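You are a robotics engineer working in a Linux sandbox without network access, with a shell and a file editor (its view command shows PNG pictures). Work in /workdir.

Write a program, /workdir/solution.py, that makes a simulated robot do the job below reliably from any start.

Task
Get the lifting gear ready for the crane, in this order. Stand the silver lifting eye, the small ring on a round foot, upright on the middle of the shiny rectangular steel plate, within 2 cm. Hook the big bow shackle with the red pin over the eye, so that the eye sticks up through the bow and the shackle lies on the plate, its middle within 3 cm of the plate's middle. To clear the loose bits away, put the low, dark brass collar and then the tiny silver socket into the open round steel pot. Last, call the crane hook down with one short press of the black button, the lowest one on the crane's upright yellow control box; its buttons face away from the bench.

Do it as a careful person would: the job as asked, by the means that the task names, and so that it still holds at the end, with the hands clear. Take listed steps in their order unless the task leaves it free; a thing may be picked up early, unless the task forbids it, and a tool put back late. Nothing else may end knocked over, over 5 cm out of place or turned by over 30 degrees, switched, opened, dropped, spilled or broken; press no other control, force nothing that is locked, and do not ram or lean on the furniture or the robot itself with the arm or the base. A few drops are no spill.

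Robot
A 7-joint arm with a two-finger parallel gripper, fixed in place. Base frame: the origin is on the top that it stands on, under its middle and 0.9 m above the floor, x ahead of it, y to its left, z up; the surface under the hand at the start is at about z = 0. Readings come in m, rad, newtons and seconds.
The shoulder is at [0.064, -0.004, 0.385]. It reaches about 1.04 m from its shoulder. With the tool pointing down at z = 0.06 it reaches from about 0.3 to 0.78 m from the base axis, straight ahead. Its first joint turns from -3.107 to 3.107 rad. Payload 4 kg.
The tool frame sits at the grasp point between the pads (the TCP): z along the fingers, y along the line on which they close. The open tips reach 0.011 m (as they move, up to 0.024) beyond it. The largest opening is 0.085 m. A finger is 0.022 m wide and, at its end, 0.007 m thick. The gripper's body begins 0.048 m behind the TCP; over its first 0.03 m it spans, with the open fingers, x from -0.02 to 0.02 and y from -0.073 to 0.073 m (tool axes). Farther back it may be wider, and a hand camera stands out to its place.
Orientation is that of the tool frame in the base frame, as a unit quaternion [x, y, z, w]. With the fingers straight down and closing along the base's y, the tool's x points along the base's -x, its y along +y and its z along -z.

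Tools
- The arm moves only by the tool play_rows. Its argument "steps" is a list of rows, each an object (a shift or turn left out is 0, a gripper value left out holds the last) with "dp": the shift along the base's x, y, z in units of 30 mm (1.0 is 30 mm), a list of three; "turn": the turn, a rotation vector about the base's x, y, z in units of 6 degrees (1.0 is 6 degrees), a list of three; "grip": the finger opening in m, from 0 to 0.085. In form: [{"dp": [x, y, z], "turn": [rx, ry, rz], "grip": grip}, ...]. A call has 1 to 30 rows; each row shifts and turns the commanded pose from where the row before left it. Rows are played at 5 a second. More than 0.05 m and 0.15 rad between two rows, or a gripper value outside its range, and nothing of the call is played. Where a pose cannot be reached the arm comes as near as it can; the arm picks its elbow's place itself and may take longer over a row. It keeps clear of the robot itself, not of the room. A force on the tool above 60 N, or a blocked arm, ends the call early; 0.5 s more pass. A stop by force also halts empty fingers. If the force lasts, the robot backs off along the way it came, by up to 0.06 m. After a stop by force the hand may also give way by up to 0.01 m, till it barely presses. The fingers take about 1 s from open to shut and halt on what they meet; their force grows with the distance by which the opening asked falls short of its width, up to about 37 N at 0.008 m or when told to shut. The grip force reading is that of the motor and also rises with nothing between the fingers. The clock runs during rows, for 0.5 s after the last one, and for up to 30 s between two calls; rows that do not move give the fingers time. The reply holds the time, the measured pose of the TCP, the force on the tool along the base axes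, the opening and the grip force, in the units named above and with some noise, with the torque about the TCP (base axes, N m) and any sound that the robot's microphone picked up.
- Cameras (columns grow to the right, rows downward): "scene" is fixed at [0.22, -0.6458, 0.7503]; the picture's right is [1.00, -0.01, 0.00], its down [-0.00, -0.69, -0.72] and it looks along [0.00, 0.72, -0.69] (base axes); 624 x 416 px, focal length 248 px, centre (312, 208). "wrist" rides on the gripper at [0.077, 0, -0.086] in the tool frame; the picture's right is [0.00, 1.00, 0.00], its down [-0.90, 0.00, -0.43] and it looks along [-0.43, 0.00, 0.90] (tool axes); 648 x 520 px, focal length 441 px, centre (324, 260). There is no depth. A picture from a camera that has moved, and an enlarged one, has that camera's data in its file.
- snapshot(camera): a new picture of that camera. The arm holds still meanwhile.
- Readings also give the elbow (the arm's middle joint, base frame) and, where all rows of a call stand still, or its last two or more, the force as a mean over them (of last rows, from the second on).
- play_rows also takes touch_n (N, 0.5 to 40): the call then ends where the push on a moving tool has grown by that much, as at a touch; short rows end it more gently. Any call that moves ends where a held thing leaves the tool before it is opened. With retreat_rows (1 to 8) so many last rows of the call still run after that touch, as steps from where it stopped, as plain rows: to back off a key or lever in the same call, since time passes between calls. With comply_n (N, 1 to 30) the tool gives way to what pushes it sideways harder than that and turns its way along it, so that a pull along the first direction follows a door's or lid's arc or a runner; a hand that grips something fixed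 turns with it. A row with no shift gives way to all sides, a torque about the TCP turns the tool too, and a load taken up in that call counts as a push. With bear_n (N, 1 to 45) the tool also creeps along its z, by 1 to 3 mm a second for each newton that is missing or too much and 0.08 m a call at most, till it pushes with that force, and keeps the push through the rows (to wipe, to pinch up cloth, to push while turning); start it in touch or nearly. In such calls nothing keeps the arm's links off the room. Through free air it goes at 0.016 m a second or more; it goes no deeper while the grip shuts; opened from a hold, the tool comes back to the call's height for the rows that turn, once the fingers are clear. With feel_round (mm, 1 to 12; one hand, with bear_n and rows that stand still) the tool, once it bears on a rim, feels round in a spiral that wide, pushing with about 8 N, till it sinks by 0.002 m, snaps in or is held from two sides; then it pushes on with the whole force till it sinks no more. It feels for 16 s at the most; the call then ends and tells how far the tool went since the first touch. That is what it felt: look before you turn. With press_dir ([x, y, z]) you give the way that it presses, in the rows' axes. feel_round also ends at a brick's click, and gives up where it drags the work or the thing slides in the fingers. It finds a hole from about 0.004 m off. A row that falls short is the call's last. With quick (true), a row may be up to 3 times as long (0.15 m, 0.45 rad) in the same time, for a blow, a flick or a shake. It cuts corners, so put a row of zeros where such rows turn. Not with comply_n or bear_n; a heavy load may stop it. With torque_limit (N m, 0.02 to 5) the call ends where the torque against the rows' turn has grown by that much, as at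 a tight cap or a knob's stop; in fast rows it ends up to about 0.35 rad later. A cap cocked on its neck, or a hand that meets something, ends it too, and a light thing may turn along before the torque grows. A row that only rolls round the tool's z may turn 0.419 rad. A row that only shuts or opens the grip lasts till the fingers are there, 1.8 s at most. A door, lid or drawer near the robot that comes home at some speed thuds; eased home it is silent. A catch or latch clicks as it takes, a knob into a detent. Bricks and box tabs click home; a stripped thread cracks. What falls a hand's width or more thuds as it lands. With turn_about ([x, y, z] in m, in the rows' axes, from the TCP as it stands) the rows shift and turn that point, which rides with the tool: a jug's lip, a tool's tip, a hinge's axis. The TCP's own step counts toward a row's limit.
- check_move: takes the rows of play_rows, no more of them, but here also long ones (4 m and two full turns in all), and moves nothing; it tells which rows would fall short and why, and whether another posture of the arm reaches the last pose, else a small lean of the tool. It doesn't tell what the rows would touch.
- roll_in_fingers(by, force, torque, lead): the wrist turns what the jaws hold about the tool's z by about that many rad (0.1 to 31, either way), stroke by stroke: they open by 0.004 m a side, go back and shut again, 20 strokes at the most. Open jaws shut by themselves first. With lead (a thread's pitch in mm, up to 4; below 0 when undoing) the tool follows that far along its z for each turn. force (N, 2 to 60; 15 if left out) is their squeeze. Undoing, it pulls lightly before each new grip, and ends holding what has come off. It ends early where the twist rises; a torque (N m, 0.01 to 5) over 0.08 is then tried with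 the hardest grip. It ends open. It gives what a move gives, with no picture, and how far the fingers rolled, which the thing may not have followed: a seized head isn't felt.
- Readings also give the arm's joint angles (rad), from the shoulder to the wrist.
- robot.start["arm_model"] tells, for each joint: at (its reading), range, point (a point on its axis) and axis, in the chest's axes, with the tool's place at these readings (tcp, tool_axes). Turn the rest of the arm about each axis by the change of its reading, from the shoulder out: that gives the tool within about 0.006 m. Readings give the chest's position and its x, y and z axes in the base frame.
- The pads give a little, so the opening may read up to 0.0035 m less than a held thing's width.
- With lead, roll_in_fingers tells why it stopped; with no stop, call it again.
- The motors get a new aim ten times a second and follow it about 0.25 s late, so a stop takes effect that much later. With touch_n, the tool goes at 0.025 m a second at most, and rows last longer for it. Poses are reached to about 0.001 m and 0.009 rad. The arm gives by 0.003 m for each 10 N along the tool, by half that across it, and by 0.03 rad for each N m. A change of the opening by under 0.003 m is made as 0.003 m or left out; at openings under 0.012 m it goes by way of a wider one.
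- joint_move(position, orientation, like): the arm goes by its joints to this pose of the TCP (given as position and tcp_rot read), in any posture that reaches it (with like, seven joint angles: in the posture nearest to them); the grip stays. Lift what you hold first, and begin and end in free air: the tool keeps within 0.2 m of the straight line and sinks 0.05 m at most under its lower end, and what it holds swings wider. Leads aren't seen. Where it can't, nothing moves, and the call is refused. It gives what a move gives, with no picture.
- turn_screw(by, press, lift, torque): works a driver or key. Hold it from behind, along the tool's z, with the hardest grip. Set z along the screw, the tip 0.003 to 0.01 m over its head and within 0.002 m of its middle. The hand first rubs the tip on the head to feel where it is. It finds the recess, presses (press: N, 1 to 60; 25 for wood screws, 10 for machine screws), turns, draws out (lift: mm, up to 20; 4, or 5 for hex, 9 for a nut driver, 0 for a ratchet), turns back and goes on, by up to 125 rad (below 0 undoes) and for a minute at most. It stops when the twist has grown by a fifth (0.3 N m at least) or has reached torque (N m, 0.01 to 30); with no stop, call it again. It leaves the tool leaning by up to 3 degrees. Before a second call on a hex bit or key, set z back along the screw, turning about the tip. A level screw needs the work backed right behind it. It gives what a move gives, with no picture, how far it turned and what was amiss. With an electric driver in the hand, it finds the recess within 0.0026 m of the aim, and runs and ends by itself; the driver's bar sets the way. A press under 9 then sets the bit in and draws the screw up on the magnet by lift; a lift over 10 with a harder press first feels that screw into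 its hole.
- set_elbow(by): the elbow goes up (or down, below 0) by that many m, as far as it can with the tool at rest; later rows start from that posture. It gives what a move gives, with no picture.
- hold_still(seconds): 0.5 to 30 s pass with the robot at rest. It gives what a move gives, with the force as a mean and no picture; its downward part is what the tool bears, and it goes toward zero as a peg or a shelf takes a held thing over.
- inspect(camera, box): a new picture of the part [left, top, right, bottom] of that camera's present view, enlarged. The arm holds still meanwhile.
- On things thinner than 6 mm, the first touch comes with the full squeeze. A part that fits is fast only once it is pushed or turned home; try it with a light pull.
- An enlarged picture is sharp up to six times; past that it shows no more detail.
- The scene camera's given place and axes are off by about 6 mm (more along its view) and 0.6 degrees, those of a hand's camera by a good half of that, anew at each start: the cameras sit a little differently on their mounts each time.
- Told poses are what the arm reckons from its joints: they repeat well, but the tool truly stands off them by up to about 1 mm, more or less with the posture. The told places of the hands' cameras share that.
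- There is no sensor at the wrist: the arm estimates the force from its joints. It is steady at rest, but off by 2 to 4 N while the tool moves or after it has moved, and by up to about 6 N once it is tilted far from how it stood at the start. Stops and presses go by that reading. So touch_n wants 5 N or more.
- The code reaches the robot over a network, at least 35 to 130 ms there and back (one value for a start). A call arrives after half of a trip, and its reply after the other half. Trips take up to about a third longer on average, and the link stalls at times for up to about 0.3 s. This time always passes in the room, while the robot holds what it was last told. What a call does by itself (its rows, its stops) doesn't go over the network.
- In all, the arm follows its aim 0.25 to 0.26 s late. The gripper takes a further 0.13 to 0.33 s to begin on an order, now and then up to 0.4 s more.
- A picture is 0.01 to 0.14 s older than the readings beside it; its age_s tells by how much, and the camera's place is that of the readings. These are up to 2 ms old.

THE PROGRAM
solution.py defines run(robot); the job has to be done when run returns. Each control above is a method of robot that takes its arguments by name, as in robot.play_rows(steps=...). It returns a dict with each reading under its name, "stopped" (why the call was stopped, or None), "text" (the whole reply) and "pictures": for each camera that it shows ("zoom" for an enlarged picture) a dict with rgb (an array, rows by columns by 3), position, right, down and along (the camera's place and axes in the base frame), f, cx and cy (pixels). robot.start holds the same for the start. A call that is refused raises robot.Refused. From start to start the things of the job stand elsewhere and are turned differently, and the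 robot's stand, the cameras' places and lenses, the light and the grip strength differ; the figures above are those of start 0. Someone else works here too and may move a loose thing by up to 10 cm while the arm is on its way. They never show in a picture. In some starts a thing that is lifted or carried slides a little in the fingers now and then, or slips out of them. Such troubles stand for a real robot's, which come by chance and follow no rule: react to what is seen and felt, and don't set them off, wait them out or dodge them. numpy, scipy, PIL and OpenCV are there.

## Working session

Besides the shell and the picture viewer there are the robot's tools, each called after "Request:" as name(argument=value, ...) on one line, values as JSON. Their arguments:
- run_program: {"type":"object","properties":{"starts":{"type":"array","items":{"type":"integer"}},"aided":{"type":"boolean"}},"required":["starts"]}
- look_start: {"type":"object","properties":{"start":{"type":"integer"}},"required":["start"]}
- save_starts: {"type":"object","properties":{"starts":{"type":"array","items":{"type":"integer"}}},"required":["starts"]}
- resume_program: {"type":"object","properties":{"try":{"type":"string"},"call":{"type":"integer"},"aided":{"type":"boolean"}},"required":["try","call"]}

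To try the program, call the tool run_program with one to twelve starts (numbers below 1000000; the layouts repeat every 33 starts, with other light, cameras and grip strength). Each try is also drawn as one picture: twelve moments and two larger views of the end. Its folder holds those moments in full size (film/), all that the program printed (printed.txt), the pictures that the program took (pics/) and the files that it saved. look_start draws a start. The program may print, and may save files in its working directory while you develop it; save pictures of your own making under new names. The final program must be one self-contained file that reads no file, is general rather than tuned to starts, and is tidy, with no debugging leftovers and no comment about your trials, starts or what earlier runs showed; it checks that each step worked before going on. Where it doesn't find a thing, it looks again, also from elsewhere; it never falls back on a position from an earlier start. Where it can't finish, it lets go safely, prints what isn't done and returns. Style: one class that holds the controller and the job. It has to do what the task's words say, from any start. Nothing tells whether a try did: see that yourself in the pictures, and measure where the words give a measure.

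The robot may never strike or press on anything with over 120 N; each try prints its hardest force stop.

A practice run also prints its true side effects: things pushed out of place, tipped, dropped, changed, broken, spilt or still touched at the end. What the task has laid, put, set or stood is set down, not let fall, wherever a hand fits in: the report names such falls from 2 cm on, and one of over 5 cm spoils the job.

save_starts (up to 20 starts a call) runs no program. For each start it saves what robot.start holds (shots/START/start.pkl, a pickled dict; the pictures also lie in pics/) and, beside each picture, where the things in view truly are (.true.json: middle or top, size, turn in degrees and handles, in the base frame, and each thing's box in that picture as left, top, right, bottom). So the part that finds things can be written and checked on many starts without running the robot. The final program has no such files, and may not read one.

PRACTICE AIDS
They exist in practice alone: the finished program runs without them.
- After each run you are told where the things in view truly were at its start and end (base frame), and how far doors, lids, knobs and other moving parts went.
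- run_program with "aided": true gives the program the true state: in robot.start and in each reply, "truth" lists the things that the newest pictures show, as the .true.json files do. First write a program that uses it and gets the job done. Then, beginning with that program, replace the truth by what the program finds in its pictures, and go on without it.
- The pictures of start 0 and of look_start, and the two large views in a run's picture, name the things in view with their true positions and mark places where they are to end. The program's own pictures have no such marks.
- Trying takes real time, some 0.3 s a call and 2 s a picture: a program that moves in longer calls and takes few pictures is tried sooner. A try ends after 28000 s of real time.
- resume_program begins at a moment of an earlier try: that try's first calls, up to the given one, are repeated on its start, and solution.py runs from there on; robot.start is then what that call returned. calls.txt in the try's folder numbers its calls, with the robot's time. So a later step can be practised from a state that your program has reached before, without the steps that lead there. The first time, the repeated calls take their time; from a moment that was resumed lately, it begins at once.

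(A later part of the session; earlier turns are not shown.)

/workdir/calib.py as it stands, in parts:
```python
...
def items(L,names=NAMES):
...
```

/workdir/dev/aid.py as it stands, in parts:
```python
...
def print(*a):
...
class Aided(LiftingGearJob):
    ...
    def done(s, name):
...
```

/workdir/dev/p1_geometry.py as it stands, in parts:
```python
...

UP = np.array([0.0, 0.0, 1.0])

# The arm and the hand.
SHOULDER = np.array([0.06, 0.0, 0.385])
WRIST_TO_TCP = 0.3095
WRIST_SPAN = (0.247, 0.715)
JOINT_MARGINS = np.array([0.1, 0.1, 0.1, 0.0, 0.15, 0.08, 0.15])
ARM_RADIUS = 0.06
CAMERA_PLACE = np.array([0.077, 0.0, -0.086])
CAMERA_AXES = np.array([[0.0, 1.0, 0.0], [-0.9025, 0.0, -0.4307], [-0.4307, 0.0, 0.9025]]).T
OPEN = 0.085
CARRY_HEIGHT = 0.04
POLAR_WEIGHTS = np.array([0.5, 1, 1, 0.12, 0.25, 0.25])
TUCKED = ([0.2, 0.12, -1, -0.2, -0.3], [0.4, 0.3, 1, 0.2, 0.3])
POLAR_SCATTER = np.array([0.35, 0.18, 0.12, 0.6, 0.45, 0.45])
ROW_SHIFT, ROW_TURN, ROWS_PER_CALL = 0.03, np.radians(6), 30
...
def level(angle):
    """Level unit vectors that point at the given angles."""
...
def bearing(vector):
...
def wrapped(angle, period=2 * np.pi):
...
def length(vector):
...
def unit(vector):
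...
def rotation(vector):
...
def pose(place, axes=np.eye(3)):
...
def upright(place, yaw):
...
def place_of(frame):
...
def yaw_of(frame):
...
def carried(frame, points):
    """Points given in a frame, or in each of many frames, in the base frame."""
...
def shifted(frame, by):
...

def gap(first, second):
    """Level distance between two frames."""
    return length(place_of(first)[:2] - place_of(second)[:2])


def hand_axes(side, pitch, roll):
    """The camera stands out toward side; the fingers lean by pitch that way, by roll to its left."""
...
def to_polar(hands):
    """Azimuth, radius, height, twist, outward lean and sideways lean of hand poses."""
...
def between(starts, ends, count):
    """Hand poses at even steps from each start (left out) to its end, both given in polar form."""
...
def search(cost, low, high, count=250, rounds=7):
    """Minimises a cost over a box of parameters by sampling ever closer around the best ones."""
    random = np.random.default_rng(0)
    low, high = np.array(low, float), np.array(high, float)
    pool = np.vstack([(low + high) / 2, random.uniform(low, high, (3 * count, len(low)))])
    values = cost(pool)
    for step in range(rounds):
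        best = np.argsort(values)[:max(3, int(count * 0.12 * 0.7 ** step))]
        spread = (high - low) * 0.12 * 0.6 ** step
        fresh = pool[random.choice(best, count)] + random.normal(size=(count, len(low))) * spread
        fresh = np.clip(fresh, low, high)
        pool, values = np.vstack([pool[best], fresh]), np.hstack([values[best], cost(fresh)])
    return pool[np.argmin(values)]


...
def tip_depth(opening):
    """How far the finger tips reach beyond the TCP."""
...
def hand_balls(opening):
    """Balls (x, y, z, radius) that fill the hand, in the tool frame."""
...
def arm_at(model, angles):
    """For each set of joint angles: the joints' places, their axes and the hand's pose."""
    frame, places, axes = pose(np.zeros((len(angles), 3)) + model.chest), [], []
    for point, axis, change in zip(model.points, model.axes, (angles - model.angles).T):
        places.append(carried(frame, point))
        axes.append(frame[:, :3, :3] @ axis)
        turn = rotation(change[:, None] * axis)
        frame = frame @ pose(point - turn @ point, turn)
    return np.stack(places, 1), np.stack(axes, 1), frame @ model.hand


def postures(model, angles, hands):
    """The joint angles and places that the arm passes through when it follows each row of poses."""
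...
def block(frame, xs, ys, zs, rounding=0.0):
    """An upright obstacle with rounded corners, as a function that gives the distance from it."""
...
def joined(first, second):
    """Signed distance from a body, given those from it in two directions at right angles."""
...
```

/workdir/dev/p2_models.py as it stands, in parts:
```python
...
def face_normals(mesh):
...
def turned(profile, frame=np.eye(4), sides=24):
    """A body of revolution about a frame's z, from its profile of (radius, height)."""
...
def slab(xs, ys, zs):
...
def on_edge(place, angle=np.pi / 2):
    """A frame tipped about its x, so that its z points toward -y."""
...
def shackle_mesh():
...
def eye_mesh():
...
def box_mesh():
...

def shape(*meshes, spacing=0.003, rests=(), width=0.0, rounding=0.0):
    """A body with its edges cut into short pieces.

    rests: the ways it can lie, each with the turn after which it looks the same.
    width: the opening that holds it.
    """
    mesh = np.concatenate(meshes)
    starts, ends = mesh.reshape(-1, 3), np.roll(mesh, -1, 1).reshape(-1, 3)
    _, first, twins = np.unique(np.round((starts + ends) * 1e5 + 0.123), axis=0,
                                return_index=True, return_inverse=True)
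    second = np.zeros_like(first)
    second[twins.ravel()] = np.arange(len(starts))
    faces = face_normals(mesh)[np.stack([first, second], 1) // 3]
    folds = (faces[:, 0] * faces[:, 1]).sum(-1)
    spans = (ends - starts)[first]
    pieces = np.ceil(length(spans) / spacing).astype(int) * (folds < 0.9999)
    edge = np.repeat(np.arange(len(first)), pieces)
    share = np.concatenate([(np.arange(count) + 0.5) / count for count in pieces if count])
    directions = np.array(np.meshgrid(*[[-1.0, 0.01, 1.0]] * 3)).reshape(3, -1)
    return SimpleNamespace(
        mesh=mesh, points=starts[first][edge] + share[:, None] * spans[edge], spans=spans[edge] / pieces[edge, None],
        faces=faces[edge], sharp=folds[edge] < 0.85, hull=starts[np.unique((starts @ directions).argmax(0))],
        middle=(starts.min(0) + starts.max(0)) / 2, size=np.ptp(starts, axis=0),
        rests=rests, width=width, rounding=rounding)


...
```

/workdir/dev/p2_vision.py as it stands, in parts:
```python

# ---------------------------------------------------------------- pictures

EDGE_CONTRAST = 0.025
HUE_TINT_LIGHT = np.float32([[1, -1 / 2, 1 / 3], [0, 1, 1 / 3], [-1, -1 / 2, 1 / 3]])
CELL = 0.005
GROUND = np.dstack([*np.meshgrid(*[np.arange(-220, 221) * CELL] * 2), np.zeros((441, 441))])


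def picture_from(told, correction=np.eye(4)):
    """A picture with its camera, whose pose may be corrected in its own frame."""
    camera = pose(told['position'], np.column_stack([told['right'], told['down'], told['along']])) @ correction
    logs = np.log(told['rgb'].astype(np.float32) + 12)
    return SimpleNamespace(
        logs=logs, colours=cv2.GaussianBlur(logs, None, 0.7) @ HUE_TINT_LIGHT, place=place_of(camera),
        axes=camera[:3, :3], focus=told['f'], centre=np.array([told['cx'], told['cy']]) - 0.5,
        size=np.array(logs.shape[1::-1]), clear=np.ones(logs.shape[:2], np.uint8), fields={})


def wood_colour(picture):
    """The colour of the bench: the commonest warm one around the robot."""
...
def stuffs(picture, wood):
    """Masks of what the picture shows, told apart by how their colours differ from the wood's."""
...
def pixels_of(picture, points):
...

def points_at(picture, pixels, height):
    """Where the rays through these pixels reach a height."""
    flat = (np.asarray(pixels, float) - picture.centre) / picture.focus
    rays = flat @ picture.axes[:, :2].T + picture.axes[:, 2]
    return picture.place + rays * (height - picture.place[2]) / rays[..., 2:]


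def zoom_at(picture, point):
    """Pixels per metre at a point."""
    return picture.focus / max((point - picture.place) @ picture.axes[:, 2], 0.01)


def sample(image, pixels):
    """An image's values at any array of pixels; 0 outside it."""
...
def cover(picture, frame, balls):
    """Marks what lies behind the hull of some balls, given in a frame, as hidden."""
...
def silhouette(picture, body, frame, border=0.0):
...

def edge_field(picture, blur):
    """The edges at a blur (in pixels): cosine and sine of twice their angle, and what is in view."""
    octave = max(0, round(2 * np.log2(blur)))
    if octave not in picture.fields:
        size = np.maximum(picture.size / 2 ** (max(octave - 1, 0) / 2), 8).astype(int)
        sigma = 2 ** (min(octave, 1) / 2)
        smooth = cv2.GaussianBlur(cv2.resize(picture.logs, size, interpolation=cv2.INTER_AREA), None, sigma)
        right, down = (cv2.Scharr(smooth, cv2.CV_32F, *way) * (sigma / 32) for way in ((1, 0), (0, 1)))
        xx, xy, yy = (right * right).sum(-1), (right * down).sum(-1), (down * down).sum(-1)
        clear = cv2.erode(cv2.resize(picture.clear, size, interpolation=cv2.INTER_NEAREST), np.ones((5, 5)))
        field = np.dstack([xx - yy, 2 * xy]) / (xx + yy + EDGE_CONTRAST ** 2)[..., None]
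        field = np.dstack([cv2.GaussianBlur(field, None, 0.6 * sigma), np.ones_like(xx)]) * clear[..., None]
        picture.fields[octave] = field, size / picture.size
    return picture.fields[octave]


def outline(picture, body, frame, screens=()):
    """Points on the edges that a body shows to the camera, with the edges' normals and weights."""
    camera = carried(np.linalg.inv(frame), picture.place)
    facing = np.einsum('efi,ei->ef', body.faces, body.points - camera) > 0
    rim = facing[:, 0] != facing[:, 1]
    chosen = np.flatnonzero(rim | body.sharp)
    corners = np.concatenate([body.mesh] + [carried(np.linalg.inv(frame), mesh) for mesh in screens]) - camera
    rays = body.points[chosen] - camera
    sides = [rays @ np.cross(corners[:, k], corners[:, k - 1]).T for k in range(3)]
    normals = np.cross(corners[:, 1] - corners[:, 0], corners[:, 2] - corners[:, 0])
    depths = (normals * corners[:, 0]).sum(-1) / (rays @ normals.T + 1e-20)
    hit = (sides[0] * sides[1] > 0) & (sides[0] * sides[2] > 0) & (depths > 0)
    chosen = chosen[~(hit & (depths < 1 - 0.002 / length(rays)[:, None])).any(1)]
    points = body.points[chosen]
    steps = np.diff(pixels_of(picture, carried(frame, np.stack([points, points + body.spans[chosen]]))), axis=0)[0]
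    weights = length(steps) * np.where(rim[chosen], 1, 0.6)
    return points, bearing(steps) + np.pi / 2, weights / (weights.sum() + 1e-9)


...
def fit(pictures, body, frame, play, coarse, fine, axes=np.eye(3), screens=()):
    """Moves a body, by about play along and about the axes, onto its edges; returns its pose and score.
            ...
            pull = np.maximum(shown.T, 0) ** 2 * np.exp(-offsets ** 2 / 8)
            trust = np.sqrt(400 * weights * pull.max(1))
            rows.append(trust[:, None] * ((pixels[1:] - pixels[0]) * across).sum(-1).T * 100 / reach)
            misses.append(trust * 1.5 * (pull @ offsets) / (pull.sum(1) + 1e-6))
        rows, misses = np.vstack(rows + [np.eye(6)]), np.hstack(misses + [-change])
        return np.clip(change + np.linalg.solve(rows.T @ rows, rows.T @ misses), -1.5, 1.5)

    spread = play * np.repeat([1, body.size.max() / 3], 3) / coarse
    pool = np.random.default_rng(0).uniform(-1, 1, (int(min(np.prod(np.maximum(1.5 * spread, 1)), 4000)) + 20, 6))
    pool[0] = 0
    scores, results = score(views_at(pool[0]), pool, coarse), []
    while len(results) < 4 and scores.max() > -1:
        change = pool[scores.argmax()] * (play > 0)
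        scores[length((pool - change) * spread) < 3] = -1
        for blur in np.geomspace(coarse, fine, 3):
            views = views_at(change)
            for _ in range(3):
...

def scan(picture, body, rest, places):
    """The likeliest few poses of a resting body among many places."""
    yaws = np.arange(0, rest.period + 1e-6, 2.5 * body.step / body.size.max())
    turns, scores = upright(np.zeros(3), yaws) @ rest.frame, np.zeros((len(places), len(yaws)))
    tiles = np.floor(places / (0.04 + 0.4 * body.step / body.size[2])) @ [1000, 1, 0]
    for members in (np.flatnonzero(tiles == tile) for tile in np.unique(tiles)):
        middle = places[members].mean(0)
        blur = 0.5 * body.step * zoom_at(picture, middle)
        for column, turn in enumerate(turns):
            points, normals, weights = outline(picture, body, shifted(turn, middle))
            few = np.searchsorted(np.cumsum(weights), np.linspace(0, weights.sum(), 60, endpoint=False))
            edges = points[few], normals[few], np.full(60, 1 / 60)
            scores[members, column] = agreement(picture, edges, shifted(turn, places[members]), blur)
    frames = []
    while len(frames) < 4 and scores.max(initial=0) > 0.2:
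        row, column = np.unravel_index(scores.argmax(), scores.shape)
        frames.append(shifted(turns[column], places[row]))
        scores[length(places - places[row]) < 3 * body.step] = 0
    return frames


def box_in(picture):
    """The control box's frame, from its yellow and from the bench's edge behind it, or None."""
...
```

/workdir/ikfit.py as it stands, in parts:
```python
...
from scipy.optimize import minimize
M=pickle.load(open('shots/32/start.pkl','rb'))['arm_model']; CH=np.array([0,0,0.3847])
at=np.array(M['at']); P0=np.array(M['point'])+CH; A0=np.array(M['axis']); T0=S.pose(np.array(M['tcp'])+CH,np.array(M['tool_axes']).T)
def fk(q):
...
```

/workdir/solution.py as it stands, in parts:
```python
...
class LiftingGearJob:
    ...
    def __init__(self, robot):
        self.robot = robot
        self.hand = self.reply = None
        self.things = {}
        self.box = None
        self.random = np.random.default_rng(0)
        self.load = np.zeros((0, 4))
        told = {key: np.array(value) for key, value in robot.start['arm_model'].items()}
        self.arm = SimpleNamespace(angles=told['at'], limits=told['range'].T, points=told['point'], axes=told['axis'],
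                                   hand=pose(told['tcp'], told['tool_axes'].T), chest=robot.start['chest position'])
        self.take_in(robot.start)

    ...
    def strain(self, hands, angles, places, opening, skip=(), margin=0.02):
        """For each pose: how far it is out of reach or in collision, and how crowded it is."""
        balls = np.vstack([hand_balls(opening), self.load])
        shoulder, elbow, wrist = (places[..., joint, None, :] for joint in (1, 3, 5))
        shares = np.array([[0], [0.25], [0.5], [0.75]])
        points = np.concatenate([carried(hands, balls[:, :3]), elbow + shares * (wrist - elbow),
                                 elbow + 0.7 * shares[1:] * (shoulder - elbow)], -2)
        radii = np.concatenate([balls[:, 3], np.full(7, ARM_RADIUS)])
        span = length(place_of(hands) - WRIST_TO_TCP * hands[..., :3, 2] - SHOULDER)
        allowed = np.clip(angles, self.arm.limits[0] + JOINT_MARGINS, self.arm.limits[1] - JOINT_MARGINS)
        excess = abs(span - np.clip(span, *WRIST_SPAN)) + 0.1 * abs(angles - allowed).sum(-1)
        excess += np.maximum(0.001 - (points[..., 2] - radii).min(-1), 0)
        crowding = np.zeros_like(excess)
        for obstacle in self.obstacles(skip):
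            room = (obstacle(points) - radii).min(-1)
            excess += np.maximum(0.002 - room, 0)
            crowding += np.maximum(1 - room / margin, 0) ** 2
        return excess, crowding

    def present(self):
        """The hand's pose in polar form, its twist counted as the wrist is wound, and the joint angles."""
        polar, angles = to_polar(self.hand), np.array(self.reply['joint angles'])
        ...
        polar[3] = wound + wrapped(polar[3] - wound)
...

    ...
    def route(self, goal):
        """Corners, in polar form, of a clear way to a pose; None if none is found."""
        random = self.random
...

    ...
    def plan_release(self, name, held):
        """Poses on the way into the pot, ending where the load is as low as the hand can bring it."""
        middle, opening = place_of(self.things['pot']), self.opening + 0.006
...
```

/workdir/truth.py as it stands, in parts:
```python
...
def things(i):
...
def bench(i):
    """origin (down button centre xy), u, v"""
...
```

```bash
cd /workdir; export OMP_NUM_THREADS=1 OPENBLAS_NUM_THREADS=1; python - <<'E'
s=open('dev/p2_models.py').read()
s=s.replace("sharp=folds[edge] < 0.85","sharp=folds[edge] < 0.72")
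open('dev/p2_models.py','w').write(s)
s=open('dev/p2_vision.py').read()
a=s.index("    corners = np.concatenate([body.mesh]"); b=s.index("    points = body.points[chosen]\n")
s=s[:a]+'''    corners = np.concatenate([body.mesh] + [carried(np.linalg.inv(frame), mesh) for mesh in screens]) - camera
    planes = np.cross(corners, np.roll(corners, 1, 1))
    planes = np.float32(planes / ((planes[:, 0] * corners[:, 1]).sum(-1)[:, None, None] + 1e-20))
    rays = body.points[chosen] - camera
    shares = planes.reshape(-1, 3) @ np.float32(rays * (1 - 0.002 / length(rays)[:, None])).T
    first, second, third = shares[::3], shares[1::3], shares[2::3]
    chosen = chosen[~((first > 0) & (second > 0) & (third > 0) & (first + second + third > 1)).any(0)]
'''+s[b:]
open('dev/p2_vision.py','w').write(s)
E
cat > t7.py <<'E'
import pickle,numpy as np
R=pickle.load(open('r1.pkl','rb'))+pickle.load(open('r2.pkl','rb'))
np.set_printoptions(precision=2,suppress=True,linewidth=200)
K=['sc','steel','dark','red','wood','ring']
for n in ('plate','pot','shackle','eye','collar','socket'):
    t=np.array([[r[k] for k in K] for r in R if r['n']==n and r['ok'] and r['vis']>0.9])
    print(n,len(t),K,'\n  min',t.min(0),'\n  med',np.median(t,0),'\n  max',t.max(0))
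    for r in sorted([r for r in R if r['n']==n and not r['ok']],key=lambda r:-r['sc'])[:5]: print('     F',r['start'][9:],r['tag'][-1],np.array([r[k] for k in K]),r['uv'])
E
(timeout 550 python t6.py 'runs/010_start[0-5]' r1.pkl & timeout 550 python t6.py 'runs/010_start[7-9]' r2.pkl; wait); python t7.py
```

```text
{'plate': 3, 'pot': 2, 'shackle': 11, 'eye': 11, 'collar': 1, 'socket': 2}
missed 010_start1 survey2 eye
missed 010_start3 survey2 eye
{'plate': 6, 'pot': 4, 'shackle': 23, 'eye': 22, 'collar': 2, 'socket': 4}
plate 4 ['sc', 'steel', 'dark', 'red', 'wood', 'ring'] 
  min [0.86 0.98 0.   0.   0.   0.65] 
  med [0.97 1.   0.   0.   0.   0.81] 
  max [0.99 1.   0.   0.   0.02 1.  ]
     F 5 2 [0.68 0.97 0.   0.   0.   0.38] [0.23 0.56]
     F 7 3 [0.68 0.94 0.   0.   0.   0.61] [0.22 0.56]
     F 0 3 [0.66 0.95 0.   0.   0.   0.6 ] [0.22 0.56]
     F 3 4 [0.64 0.94 0.01 0.   0.01 0.7 ] [0.22 0.56]
     F 0 1 [0.61 0.88 0.   0.   0.12 0.85] [-0.23  0.3 ]
pot 11 ['sc', 'steel', 'dark', 'red', 'wood', 'ring'] 
  min [0.74 0.84 0.   0.   0.02 0.71] 
  med [0.8  0.95 0.   0.   0.05 1.  ] 
  max [0.87 0.98 0.06 0.   0.16 1.  ]
     F 7 4 [0.5  0.9  0.   0.   0.1  0.76] [0.18 0.25]
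     F 9 1 [0.46 0.74 0.   0.   0.12 0.99] [0.01 0.78]
     F 1 1 [0.45 0.73 0.   0.   0.13 1.  ] [0.02 0.78]
     F 2 2 [0.44 0.72 0.   0.   0.23 1.  ] [0.02 0.78]
     F 5 2 [0.44 0.69 0.   0.   0.15 0.92] [0.01 0.78]
shackle 13 ['sc', 'steel', 'dark', 'red', 'wood', 'ring'] 
  min [0.79 0.81 0.   0.07 0.04 0.94] 
  med [0.81 0.84 0.   0.08 0.07 0.96] 
  max [0.83 0.86 0.01 0.1  0.1  0.99]
     F 2 0 [0.6  0.74 0.01 0.04 0.2  0.81] [-0.18  0.31]
     F 8 0 [0.55 0.62 0.03 0.03 0.33 0.77] [-0.24  0.45]
     F 9 0 [0.54 0.62 0.02 0.02 0.34 0.72] [-0.18  0.44]
     F 4 0 [0.53 0.56 0.   0.   0.43 0.76] [-0.28  0.42]
     F 5 1 [0.51 0.67 0.01 0.   0.33 0.82] [-0.18  0.39]
eye 25 ['sc', 'steel', 'dark', 'red', 'wood', 'ring'] 
  min [0.45 0.66 0.   0.   0.11 0.86] 
  med [0.71 0.8  0.   0.   0.2  1.  ] 
  max [0.78 0.89 0.01 0.   0.34 1.  ]
     F 3 2 [0.59 0.46 0.02 0.   0.51 0.77] [-0.01  0.46]
     F 7 4 [0.58 0.74 0.   0.   0.26 0.95] [0.09 0.43]
     F 7 2 [0.55 0.56 0.   0.   0.44 0.88] [-0.29  0.63]
     F 3 2 [0.55 0.55 0.   0.   0.45 0.89] [-0.29  0.64]
     F 4 0 [0.55 0.12 0.   0.   0.88 0.35] [-0.28  0.42]
collar 34 ['sc', 'steel', 'dark', 'red', 'wood', 'ring'] 
  min [0.42 0.   0.04 0.   0.7  0.96] 
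  med [0.69 0.   0.11 0.   0.89 0.99] 
  max [0.83 0.   0.3  0.   0.95 1.  ]
     F 0 2 [0.55 0.   0.25 0.   0.74 1.  ] [-0.02  0.35]
     F 8 1 [0.53 0.4  0.16 0.   0.   0.  ] [0.21 0.5 ]
     F 2 2 [0.52 0.   0.26 0.   0.74 1.  ] [0.04 0.47]
     F 0 4 [0.51 0.   0.12 0.   0.88 1.  ] [-0.02  0.35]
     F 3 2 [0.5  0.   0.31 0.   0.68 1.  ] [0.09 0.54]
socket 19 ['sc', 'steel', 'dark', 'red', 'wood', 'ring'] 
  min [0.6  0.21 0.   0.   0.13 0.74] 
  med [0.71 0.57 0.   0.   0.42 1.  ] 
  max [0.81 0.87 0.14 0.   0.66 1.  ]
     F 9 2 [0.71 0.   0.31 0.   0.65 0.9 ] [0.04 0.58]
     F 5 1 [0.7  0.   0.24 0.   0.75 0.97] [0.15 0.41]
     F 5 3 [0.69 0.   0.27 0.   0.72 1.  ] [0.15 0.41]
     F 0 1 [0.67 0.   0.3  0.   0.67 0.96] [-0.02  0.34]
     F 3 1 [0.66 0.   0.34 0.   0.65 0.99] [0.1  0.54]
```

```bash
cd /workdir; cp -r dev dev_old; python - <<'E'
s=open('dev/p1_geometry.py').read()
s=s.replace("UP = np.array([0.0, 0.0, 1.0])\n","UP = np.array([0.0, 0.0, 1.0])\nRANDOM = np.random.default_rng(0)\n")
s=s.replace("    random = np.random.default_rng(0)\n","").replace("random.uniform","RANDOM.uniform").replace("random.choice","RANDOM.choice").replace("random.normal","RANDOM.normal")
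s=s.replace('''def gap(first, second):''','''def about(point, turn):
    """The motion that turns by a rotation vector about a point."""
    return pose(point, rotation(turn)) @ pose(-np.asarray(point))


def angle_between(first, second):
    return Rotation.from_matrix(first[:3, :3] @ second[:3, :3].T).magnitude()


def gap(first, second):''')
s=s.replace("frame = frame @ pose(point - turn @ point, turn)","frame = frame @ about(point, change[:, None] * axis)").replace("        turn = rotation(change[:, None] * axis)\n","")
open('dev/p1_geometry.py','w').write(s)

s=open('dev/p2_models.py').read()
a=s.index("def shape(")
s=s[:a]+'''def shape(*meshes, step, **traits):
    """A body with its edges cut into pieces; step is the size of the details that it is known by."""
    mesh = np.concatenate(meshes)
    starts, ends = mesh.reshape(-1, 3), np.roll(mesh, -1, 1).reshape(-1, 3)
    _, first, twins = np.unique(np.round((starts + ends) * 1e5 + 0.123), axis=0,
                                return_index=True, return_inverse=True)
    second = np.zeros_like(first)
    second[twins.ravel()] = np.arange(len(starts))
    faces = face_normals(mesh)[np.stack([first, second], 1) // 3]
    folds = (faces[:, 0] * faces[:, 1]).sum(-1)
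    spans = (ends - starts)[first]
    pieces = np.ceil(length(spans) / (0.8 * step)).astype(int) * (folds < 0.9999)
    edge = np.repeat(np.arange(len(first)), pieces)
    share = np.concatenate([(np.arange(count) + 0.5) / count for count in pieces if count])
    directions = np.array(np.meshgrid(*[[-1.0, 0.01, 1.0]] * 3)).reshape(3, -1)
    return SimpleNamespace(
        mesh=mesh, points=starts[first][edge] + share[:, None] * spans[edge], spans=spans[edge] / pieces[edge, None],
        faces=faces[edge], sharp=folds[edge] < 0.72, hull=starts[np.unique((starts @ directions).argmax(0))],
        middle=(starts.min(0) + starts.max(0)) / 2, size=np.ptp(starts, axis=0), step=step, **traits)


def rest(period, *grips, frame=np.eye(4)):
    """A way for a thing to lie: the turn after which it looks the same, and how it is taken then."""
    return SimpleNamespace(period=period, grips=grips, frame=frame)


def grip(spot, side, width, depth, spare=0.026, twist=0.02, lean=1.0):
    """A spot of that width goes so far up the pads; the camera is toward side, give or take twist."""
    return SimpleNamespace(spot=np.array(spot) / 1000, side=np.radians(side), width=width / 1000, depth=depth / 1000,
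                           opening=min(width / 1000 + spare, OPEN), twist=twist, lean=lean)


# For each thing, looks gives the least and the greatest share that a stuff has in its picture.
THINGS = {
    'plate': shape(slab((-97.5, 97.5), (-67.5, 67.5), (0, 20)), step=0.012, rounding=0.0,
                   looks={'steel': (0.6, 1)}, rests=[rest(np.pi)]),
    'pot': shape(turned([(0, 0), (38, 0), (46, 63), (49.5, 63), (49.5, 79), (46.5, 79), (46.5, 62), (42, 62),
                         (35.5, 6.5), (0, 6.5)]), step=0.008, rounding=0.049,
                 looks={'steel': (0.35, 1)}, rests=[rest(0)]),
    'shackle': shape(shackle_mesh(), step=0.008, rounding=0.02, looks={'steel': (0.5, 1), 'red': (0.025, 0.2)},
                     rests=[rest(2 * np.pi, grip((-20, 0, 16.5), 0, 76, 14.5, lean=0.15))]),
    'eye': shape(eye_mesh(), step=0.004, rounding=0.019, looks={'steel': (0.5, 1)}, rests=[
        rest(np.pi, *[grip((0, 0, 50), side, 13, 21.5, lean=0.7) for side in (0, 180)]),
        rest(2 * np.pi, *[grip((0, -6, 13), side, 52, 10) for side in (90, -90)],
             frame=on_edge([0, 0.03, 0.0225], 1.815))]),
    'collar': shape(turned([(8, 0), (18, 0), (18, 20), (8, 20), (8, 0)]), step=0.004, rounding=0.017,
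                    looks={'steel': (0, 0.2), 'red': (0, 0.1)}, rests=[
        rest(0, grip((0, 0, 15), 0, 34, 4, twist=4)),
        rest(np.pi, *[grip((0, 0, 29), side, 20, 8) for side in (0, 180)], frame=on_edge([0, 0.01, 0.018]))]),
    'socket': shape(turned([(0, 0), (8.7, 0), (9.3, 28), (7, 28), (7, 15), (0, 15)]), step=0.0025, rounding=0.009,
                    looks={'steel': (0.15, 1), 'red': (0, 0.1)}, rests=[
        rest(0, grip((0, 0, 23), 0, 18, 5, twist=4)),
        rest(np.pi * 2, *[grip((0, 0, 9), side, 18, 6, lean=0.5) for side in (90, -90)],
             frame=on_edge([0, 0.014, 0.009]))]),
}
PLATE_TOP, POT_FLOOR = 0.02, 0.0065
EYE_IN_BOW = np.array([0.011, 0.0, 0.0])
SHACKLE_PIVOT = np.array([0.011, 0.0, 0.004])
DRAG_GRIPS = [grip(spot, side + flip, 21, 8, spare=0.02, lean=0.8) for flip in (0, 180)
              for spot, side in (((52, 0, 10), 90), ((20, 36, 11), 0), ((20, -36, 11), 0),
                                 ((-22, 26, 14), 8), ((-22, -26, 14), -8))]
PADS = shape(*[slab((-11, 11), ys, (-26.5, 10.7))
               for ys in ((-49.3, -44.2), (-44.1, -42.5), (42.5, 44.1), (44.2, 49.3))], step=0.0025)

# The robot's stand, in the base frame: extents along x, y and z, and the rounding of the corners.
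STAND = [((-0.103, 0.133), (-0.133, 0.228), (0.05, 0.106)), ((-0.07, 0.13), (-0.12, 0.12), (0, 0.1), 0.09),
         ((0.005, 0.115), (-0.055, 0.055), (0, 0.44), 0.055), ((-0.1, -0.02), (0.11, 0.19), (0, 1.5), 0.04)]

# The crane, in the frame of its control box: x along the bench's edge, y onto the bench.
CRANE = {
    'box': ((-0.036, 0.036), (0.005, 0.066), (0.085, 0.38), 0.01),
    'post': ((-0.02, 0.02), (0.06, 0.087), (-0.1, 0.32)),
    'button': ((-0.015, 0.015), (-0.007, 0.01), (0.145, 0.175)),
    'other button': ((-0.017, 0.017), (-0.008, 0.01), (0.213, 0.247)),
    'stop': ((-0.024, 0.024), (-0.04, 0.01), (0.286, 0.334)),
    'cable': ((-0.03, 0.03), (-0.5, 0.05), (0.34, 0.9)),
    'hook': ((-0.26, 0.0), (0.01, 0.12), (0.7, 1.5)),
    'lowered hook': ((-0.26, 0.0), (0.01, 0.12), (0.6, 1.5)),
}
BOX = shape(box_mesh(), step=0.008)
BUTTON = np.array([0.0, -0.006, 0.16])
BENCH_EDGE = 0.085
'''
open('dev/p2_models.py','w').write(s)

s=open('dev/p2_vision.py').read()
s=s.replace('''def picture_from(told, correction=np.eye(4)):
    """A picture with its camera, whose pose may be corrected in its own frame."""
    camera = pose(told['position'], np.column_stack([told['right'], told['down'], told['along']])) @ correction
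''','''def picture_from(told, correction=np.eye(4)):
    """A picture with its camera; the correction moves that from its told pose to its true one."""
    camera = correction @ pose(told['position'], np.column_stack([told['right'], told['down'], told['along']]))
''')
a=s.index("def points_at("); b=s.index("def zoom_at(")
s=s[:a]+s[b:]
s=s.replace("np.random.default_rng(0).uniform","RANDOM.uniform")
s=s.replace("GROUND = np","""CLUTTER_PROBES, CLUTTER_TOPS = (0.003, 0.022, 0.045), np.array([0.02, 0.045, 0.07, 0.27])
GROUND = np""")
s=s.replace('''def edge_field(''','''def looks_right(picture, wood, body, frame):
    """Whether the picture has the body's colours where the body would be."""
    inside, masks = silhouette(picture, body, frame) & (picture.clear > 0), stuffs(picture, wood)
    return inside.any() and all(low <= masks[stuff][inside].mean() <= high for stuff, (low, high) in body.looks.items())


def shrunk(mask, border):
    return cv2.distanceTransform(np.uint8(mask), cv2.DIST_L2, 3) > border


def edge_field(''')
s=s.replace("def scan(picture, body, rest, places):","def scan(picture, body, lying, places):").replace("rest.period","lying.period").replace("rest.frame","lying.frame")
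open('dev/p2_vision.py','w').write(s)
E
cat > dev/p3_job.py <<'E'


class LiftingGearJob:
    """The controller and the job. A setback raises RuntimeError; the job then goes on from what it sees."""

    def __init__(self, robot):
        self.robot = robot
        self.reply = self.hand = None
        self.held = None
        self.things = {}
        self.lost = {}
        self.box = None
        self.box_doubt = 0.0
        self.hook_called = False
        self.camera_error = np.eye(4)
        self.wood = None
        self.unswept = np.ones((len(CLUTTER_PROBES),) + GROUND.shape[:2], bool)
        self.clutter = None
        told = {key: np.array(value) for key, value in robot.start['arm_model'].items()}
        self.arm = SimpleNamespace(angles=told['at'], limits=told['range'].T, points=told['point'], axes=told['axis'],
                                   hand=pose(told['tcp'], told['tool_axes'].T), chest=robot.start['chest position'])
        self.take_in(robot.start)

    # ------------------------------------------------------------ moving

    def take_in(self, reply):
        self.reply = reply
        self.hand = pose(reply['position'], Rotation.from_quat(reply['tcp_rot']).as_matrix())

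    @property
    def opening(self):
        return self.reply['opening']

    @property
    def load(self):
        """Balls around what is held, in the tool frame."""
        points = carried(self.held.frame, THINGS[self.held.name].hull) if self.held else np.zeros((0, 3))
        return np.column_stack([points, np.full(len(points), 0.002)])

    def set_fingers(self, opening):
        self.take_in(self.robot.play_rows(steps=[{'grip': float(min(opening, OPEN))}]))

    def check_hold(self):
        if self.held and (self.opening < self.held.width / 2 or 'left the tool' in (self.reply['stopped'] or '')):
            raise RuntimeError(f'the {self.held.name} slipped out of the fingers')

    def follow(self, hands, **options):
        """Plays one row to each pose; returns whether a touch ended that early."""
        hands = np.concatenate([[self.hand], hands])
        shifts = np.diff(place_of(hands), axis=0) / ROW_SHIFT
        axes = Rotation.from_matrix(hands[:, :3, :3])
        turns = (axes[1:] * axes[:-1].inv()).as_rotvec() / ROW_TURN
        rows = [{'dp': shift.tolist(), 'turn': turn.tolist()} for shift, turn in zip(shifts, turns)]
        for first in range(0, len(rows), ROWS_PER_CALL):
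            self.take_in(self.robot.play_rows(steps=rows[first:first + ROWS_PER_CALL], **options))
            self.check_hold()
            if self.reply['stopped'] and 'touch_n' not in options:
                raise RuntimeError(self.reply['stopped'])
            if self.reply['stopped']:
                return True
        return False

    def slide(self, *goals, step=0.02, **options):
        """Moves in straight lines from goal to goal; returns whether a touch ended that early."""
        hands, start = [], self.hand
        for goal in goals:
            shift = place_of(goal) - place_of(start)
            turn = Rotation.from_matrix(goal[:3, :3] @ start[:3, :3].T).as_rotvec()
            count = int(max(length(shift) / step, length(turn) / 0.08)) + 1
            share = np.linspace(0, 1, count + 1)[1:, None]
            hands.extend(pose(place_of(start) + share * shift, rotation(share * turn) @ start[:3, :3]))
            start = goal
        return self.follow(np.array(hands), **options)

    def rooms(self, points, radii, skip=()):
        """How far sets of balls keep from each known obstacle, and from the low clutter on the bench."""
        distances = [block(np.eye(4), *extents)(points) for extents in STAND]
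        if self.box is not None:
            distances += [block(self.box, *extents)(points) - self.box_doubt * (name == 'box')
                          for name, extents in CRANE.items()
                          if name not in skip and (name != 'lowered hook' or self.hook_called)]
        for name, frame in self.things.items():
            if name not in skip:
                body = THINGS[name]
                extents = body.middle[:, None] + body.size[:, None] * [-0.5, 0.5] - [[0], [0], [0.001]]
                distances.append(block(frame, *extents, body.rounding)(points))
        low = np.ones(points.shape[:-1])
        if self.clutter is not None:
            layers = joined(sample(self.clutter, (points[..., :2] - GROUND[0, 0, :2]) / CELL),
                            points[..., 2:] - CLUTTER_TOPS)
            distances, low = distances + [layers[..., -1]], layers[..., :-1].min(-1)
        return (np.array(distances) - radii).min(-1), (low - radii).min(-1)

    def strain(self, hands, angles, places, opening, skip=(), margin=0.02):
        """For each pose: how far it is out of reach or in collision, and how crowded it is."""
        balls = np.vstack([hand_balls(opening), self.load])
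        shoulder, elbow, wrist = (places[..., joint, None, :] for joint in (1, 3, 5))
        shares = np.array([[0], [0.25], [0.5], [0.75]])
        points = np.concatenate([carried(hands, balls[:, :3]), elbow + shares * (wrist - elbow),
                                 elbow + 0.7 * shares[1:] * (shoulder - elbow)], -2)
        radii = np.concatenate([balls[:, 3], np.full(7, ARM_RADIUS)])
        span = length(place_of(hands) - WRIST_TO_TCP * hands[..., :3, 2] - SHOULDER)
        allowed = np.clip(angles, self.arm.limits[0] + JOINT_MARGINS, self.arm.limits[1] - JOINT_MARGINS)
        rooms, low_room = self.rooms(points, radii, skip)
        excess = (abs(span - np.clip(span, *WRIST_SPAN)) + 0.1 * abs(angles - allowed).sum(-1)
                  + np.maximum(0.001 - (points[..., 2] - radii).min(-1), 0) + np.maximum(0.002 - rooms, 0).sum(0))
        crowding = (np.maximum(1 - rooms / margin, 0) ** 2).sum(0) + np.maximum(1 - low_room / margin, 0) ** 2
        return excess, crowding + 300 * np.maximum(0.002 - low_room, 0)

    def present(self):
        """The hand's pose in polar form, its twist counted as the wrist is wound, and the joint angles."""
        polar, angles = to_polar(self.hand), np.array(self.reply['joint angles'])
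        wound = angles[2] * np.cos(angles[3]) + angles[4] * np.cos(angles[5]) + angles[6]
        polar[3] = wound + wrapped(polar[3] - wound)
        return polar, angles

    def choose(self, hands_for, low, high, wish, opening, skip=(), margin=0.02):
        """The parameters of the best among a family of moves, or None; hands_for lists each move's poses."""
        start, start_angles = self.present()

        def rate(parameters):
            hands = hands_for(parameters)
            first = to_polar(hands[:, 0])
            way = np.concatenate([between(start, first, 10), hands], 1)
            angles, places = postures(self.arm, np.tile(start_angles, (len(hands), 1)), way)
            excess, crowding = self.strain(hands, angles[:, 10:], places[:, 10:], opening, skip, margin)
            effort = 0.25 * length((first - start) * POLAR_WEIGHTS)
            return 2000 * excess.max(-1) + crowding.max(-1) + effort + wish(parameters, hands), excess.max()

        for count in (250, 900):
            best = search(lambda parameters: rate(parameters)[0], low, high, count)
            if rate(best[None])[1] < 0.001:
                return SimpleNamespace(parameters=best, hands=hands_for(best[None])[0])
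        return None

    def route(self, goal):
        """Corners, in polar form, of a clear way to a pose; None if none is found."""
        (start, angles), end = self.present(), to_polar(goal)
        angles = angles[None]
        stuck = self.strain(self.hand[None], angles, arm_at(self.arm, angles)[0], self.opening)[0][0]

        def legs(starts, ends, angles, pardon):
            hands = between(starts, ends, 24)
            angles, places = postures(self.arm, angles, hands)
            excess, crowding = self.strain(hands, angles, places, self.opening, margin=0.04)
            burden = 1 + 6 * crowding.mean(-1)
            if self.held:
                height = carried(hands, self.load[:, :3])[..., 2].min(-1)
                burden += (6 * height + 300 * np.maximum(CARRY_HEIGHT - height, 0)).mean(-1)
            cost = (length((ends - starts) * POLAR_WEIGHTS) + 0.02) * burden
            clear = (excess.max(-1) < pardon + 0.0015) & (excess[:, -1] < 0.0015)
            return np.where(clear, cost, np.inf), angles[:, -1]

        ways, costs, straight = start[None, None], np.zeros(1), length((end - start) * POLAR_WEIGHTS)
        best, least = [start, end], legs(start[None], end[None], angles, stuck)[0][0]
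        for corners in range(12):
            if least < (2 * straight + 0.4 * corners if corners else 1.3 * straight + 0.05):
                break
            parents = RANDOM.integers(len(ways), size=160)
            last = ways[parents, -1]
            scatter = RANDOM.normal(size=last.shape) * RANDOM.uniform(0.2, 1, (len(last), 1)) ** 2
            fresh = last + RANDOM.uniform(0, 1, (len(last), 1)) * (end - last) + scatter * POLAR_SCATTER
            if corners or not np.isfinite(least):
                fresh[::2, 1:] = RANDOM.uniform(*TUCKED, (len(last) // 2, 5))
                fresh[::2, 0] += RANDOM.normal(size=len(last) // 2) * 0.3
            cost, reached = legs(last, fresh, angles[parents], stuck if ways.shape[1] == 1 else 0)
            keep = np.isfinite(cost)
            if keep.any():
                ways = np.concatenate([ways[parents], fresh[:, None]], 1)[keep]
                costs, angles = (costs[parents] + cost)[keep], reached[keep]
                totals = costs + legs(ways[:, -1], end[None], angles, 0)[0]
                if totals.min() < least:
                    best, least = [*ways[totals.argmin()], end], totals.min()
        return best if np.isfinite(least) else None

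    def travel(self, goal):
        """Goes to a pose through free air; tells whether the hand arrived."""
        corners = self.route(goal)
        if corners is None:
            return False
        hands = np.concatenate([[self.hand]] + [between(*leg, 200) for leg in zip(corners, corners[1:])])
        axes = Rotation.from_matrix(hands[:, :3, :3])
        shift, turn = (0.02, 0.09) if self.held else (0.035, 0.125)
        covered = np.cumsum(np.maximum(length(np.diff(place_of(hands), axis=0)) / shift,
                                       (axes[1:] * axes[:-1].inv()).magnitude() / turn))
        paces = np.concatenate([[0.4], np.ones(int(covered[-1]) + 1), [0.4]]).cumsum()
        self.follow(hands[1:][np.searchsorted(covered, paces / paces[-1] * covered[-1] - 1e-9)])
        return length(place_of(self.hand) - place_of(goal)) < 0.015 and angle_between(self.hand, goal) < 0.1

    def begin(self, move, purpose):
        """Goes to the first pose of a chosen move."""
        if move is None or not self.travel(move.hands[0]):
            raise RuntimeError(f'there is no clear way to {purpose}')

    # ------------------------------------------------------------ looking

    def take_picture(self, camera='wrist', part=None):
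        """A new picture, or an enlarged part of one, with the robot's own fingers marked as hiding it."""
        reply = self.robot.inspect(camera=camera, box=part) if part else self.robot.snapshot(camera=camera)
        correction = self.hand @ self.camera_error @ np.linalg.inv(self.hand) if camera == 'wrist' else np.eye(4)
        picture = picture_from(reply['pictures']['zoom' if part else camera], correction)
        picture.camera = camera
        if self.wood is not None:
            for finger in np.swapaxes(hand_balls(self.opening)[:32].reshape(2, 2, 8, 4), 0, 1):
                for link in (finger[:, :3], finger[:, 2:5], finger[:, 4:]):
                    cover(picture, self.hand, link.reshape(-1, 4) + [0, 0, 0, 0.001])
        return picture

    def enlarged(self, picture, body, frame):
        pixels = pixels_of(picture, carried(frame, body.hull))
        share = max(1.3 * (np.ptp(pixels, axis=0) / picture.size).max() + 0.06, 1 / 6)
        if share > 0.6:
            return picture
        half = share * picture.size / 2
        middle = np.clip((pixels.min(0) + pixels.max(0)) / 2, half, picture.size - half)
        return self.take_picture(picture.camera, [int(edge) for edge in (*(middle - half), *(middle + half))])

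    def view(self, spot, distance, sight=-UP):
        """Brings the hand's camera to look at a spot, as nearly along sight as is safe; tells if it did."""
        ray = CAMERA_AXES @ unit(np.array([0, -0.1, 1]))

        def hands_for(parameters):
            axes = hand_axes(*parameters.T[:3])
            return pose(spot - (axes @ (CAMERA_PLACE + parameters[:, 3:] * ray)[..., None])[..., 0], axes)[:, None]

        def wish(parameters, hands):
            return (4 * (1 - hands[:, 0, :3, :3] @ ray @ sight) + abs(parameters[:, 3] / distance - 1)
                    + 0.2 * (parameters[:, 1:3] ** 2).sum(-1))

        move = self.choose(hands_for, [-4, -1.1, -1.1, 0.8 * distance], [4, 1.1, 1.1, 1.5 * distance],
                           wish, self.opening, margin=0.05)
        return move is not None and self.travel(move.hands[0])

    def on_bench(self, places):
        return carried(np.linalg.inv(self.box), places)[..., 1] > BENCH_EDGE

    def floor_at(self, places, name):
        """The height of what the named thing would lie on at each place."""
        heights = np.zeros(places.shape[:-1])
        if name != 'plate' and 'plate' in self.things:
            local = abs(carried(np.linalg.inv(self.things['plate']), places))
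            heights = heights + PLATE_TOP * (local < THINGS['plate'].size / 2)[..., :2].all(-1)
        if name != 'pot' and 'pot' in self.things:
            heights = heights + POT_FLOOR * (length((places - place_of(self.things['pot']))[..., :2]) < 0.04)
        return heights

    def sweep(self, picture, wood, slack):
        """Notes as free the space through which the picture shows bare bench; wide clutter counts as tall."""
        bare = stuffs(picture, wood)['wood']
        for name, frame in self.things.items():
            if picture.camera == 'wrist' and sample(picture.clear, pixels_of(picture, carried(frame, THINGS[name].hull))).any():
                bare[silhouette(picture, THINGS[name], frame, 0.007) & (picture.clear > 0)] = 1
        if self.held:
            bare[silhouette(picture, THINGS[self.held.name], self.hand @ self.held.frame, 0.005)] = 0
        for layer, height in zip(self.unswept, CLUTTER_PROBES):
            layer &= ~shrunk(sample(bare, pixels_of(picture, GROUND + height * UP)) > 0.5, slack / CELL)
        open_bench = self.on_bench(GROUND - 0.02 * self.box[:3, 1]) & (block(np.eye(4), *STAND[0])(GROUND) > 0.07)
        layers = list(np.logical_and.accumulate(self.unswept) & open_bench)
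        layers = [np.uint8(layer) for layer in layers + [shrunk(layers[-1], 0.045 / CELL)]]
        self.clutter = np.dstack([np.clip(cv2.distanceTransform(1 - layer, cv2.DIST_L2, 3) - cv2.distanceTransform(
            layer, cv2.DIST_L2, 3), -4, 100) * CELL for layer in layers])

    def screens(self, name):
        """The meshes of things that may hide part of the named one."""
        frames = {**self.things, **({self.held.name: self.hand @ self.held.frame} if self.held else {})}
        return [carried(frame, THINGS[other].mesh) for other, frame in frames.items() if other not in (name, 'plate')]

    def confirm(self, picture, name, guess, leaning=False):
        """Fits a thing closely near a guessed pose, and notes it if it is there."""
        body = THINGS[name]
        if sample(picture.clear, pixels_of(picture, carried(guess, body.hull))).mean() < 0.15:
            return False
        close, turn = self.enlarged(picture, body, guess), 0.15 * (rest_of(body, guess).period > 0)
        settings = dict(coarse=0.3 * body.step, fine=0.1 * body.step, screens=self.screens(name))
        frame, score = fit([close], body, guess, (0.008, 0.008, 0, 0, 0, turn), **settings)
        if leaning and score < 0.65:
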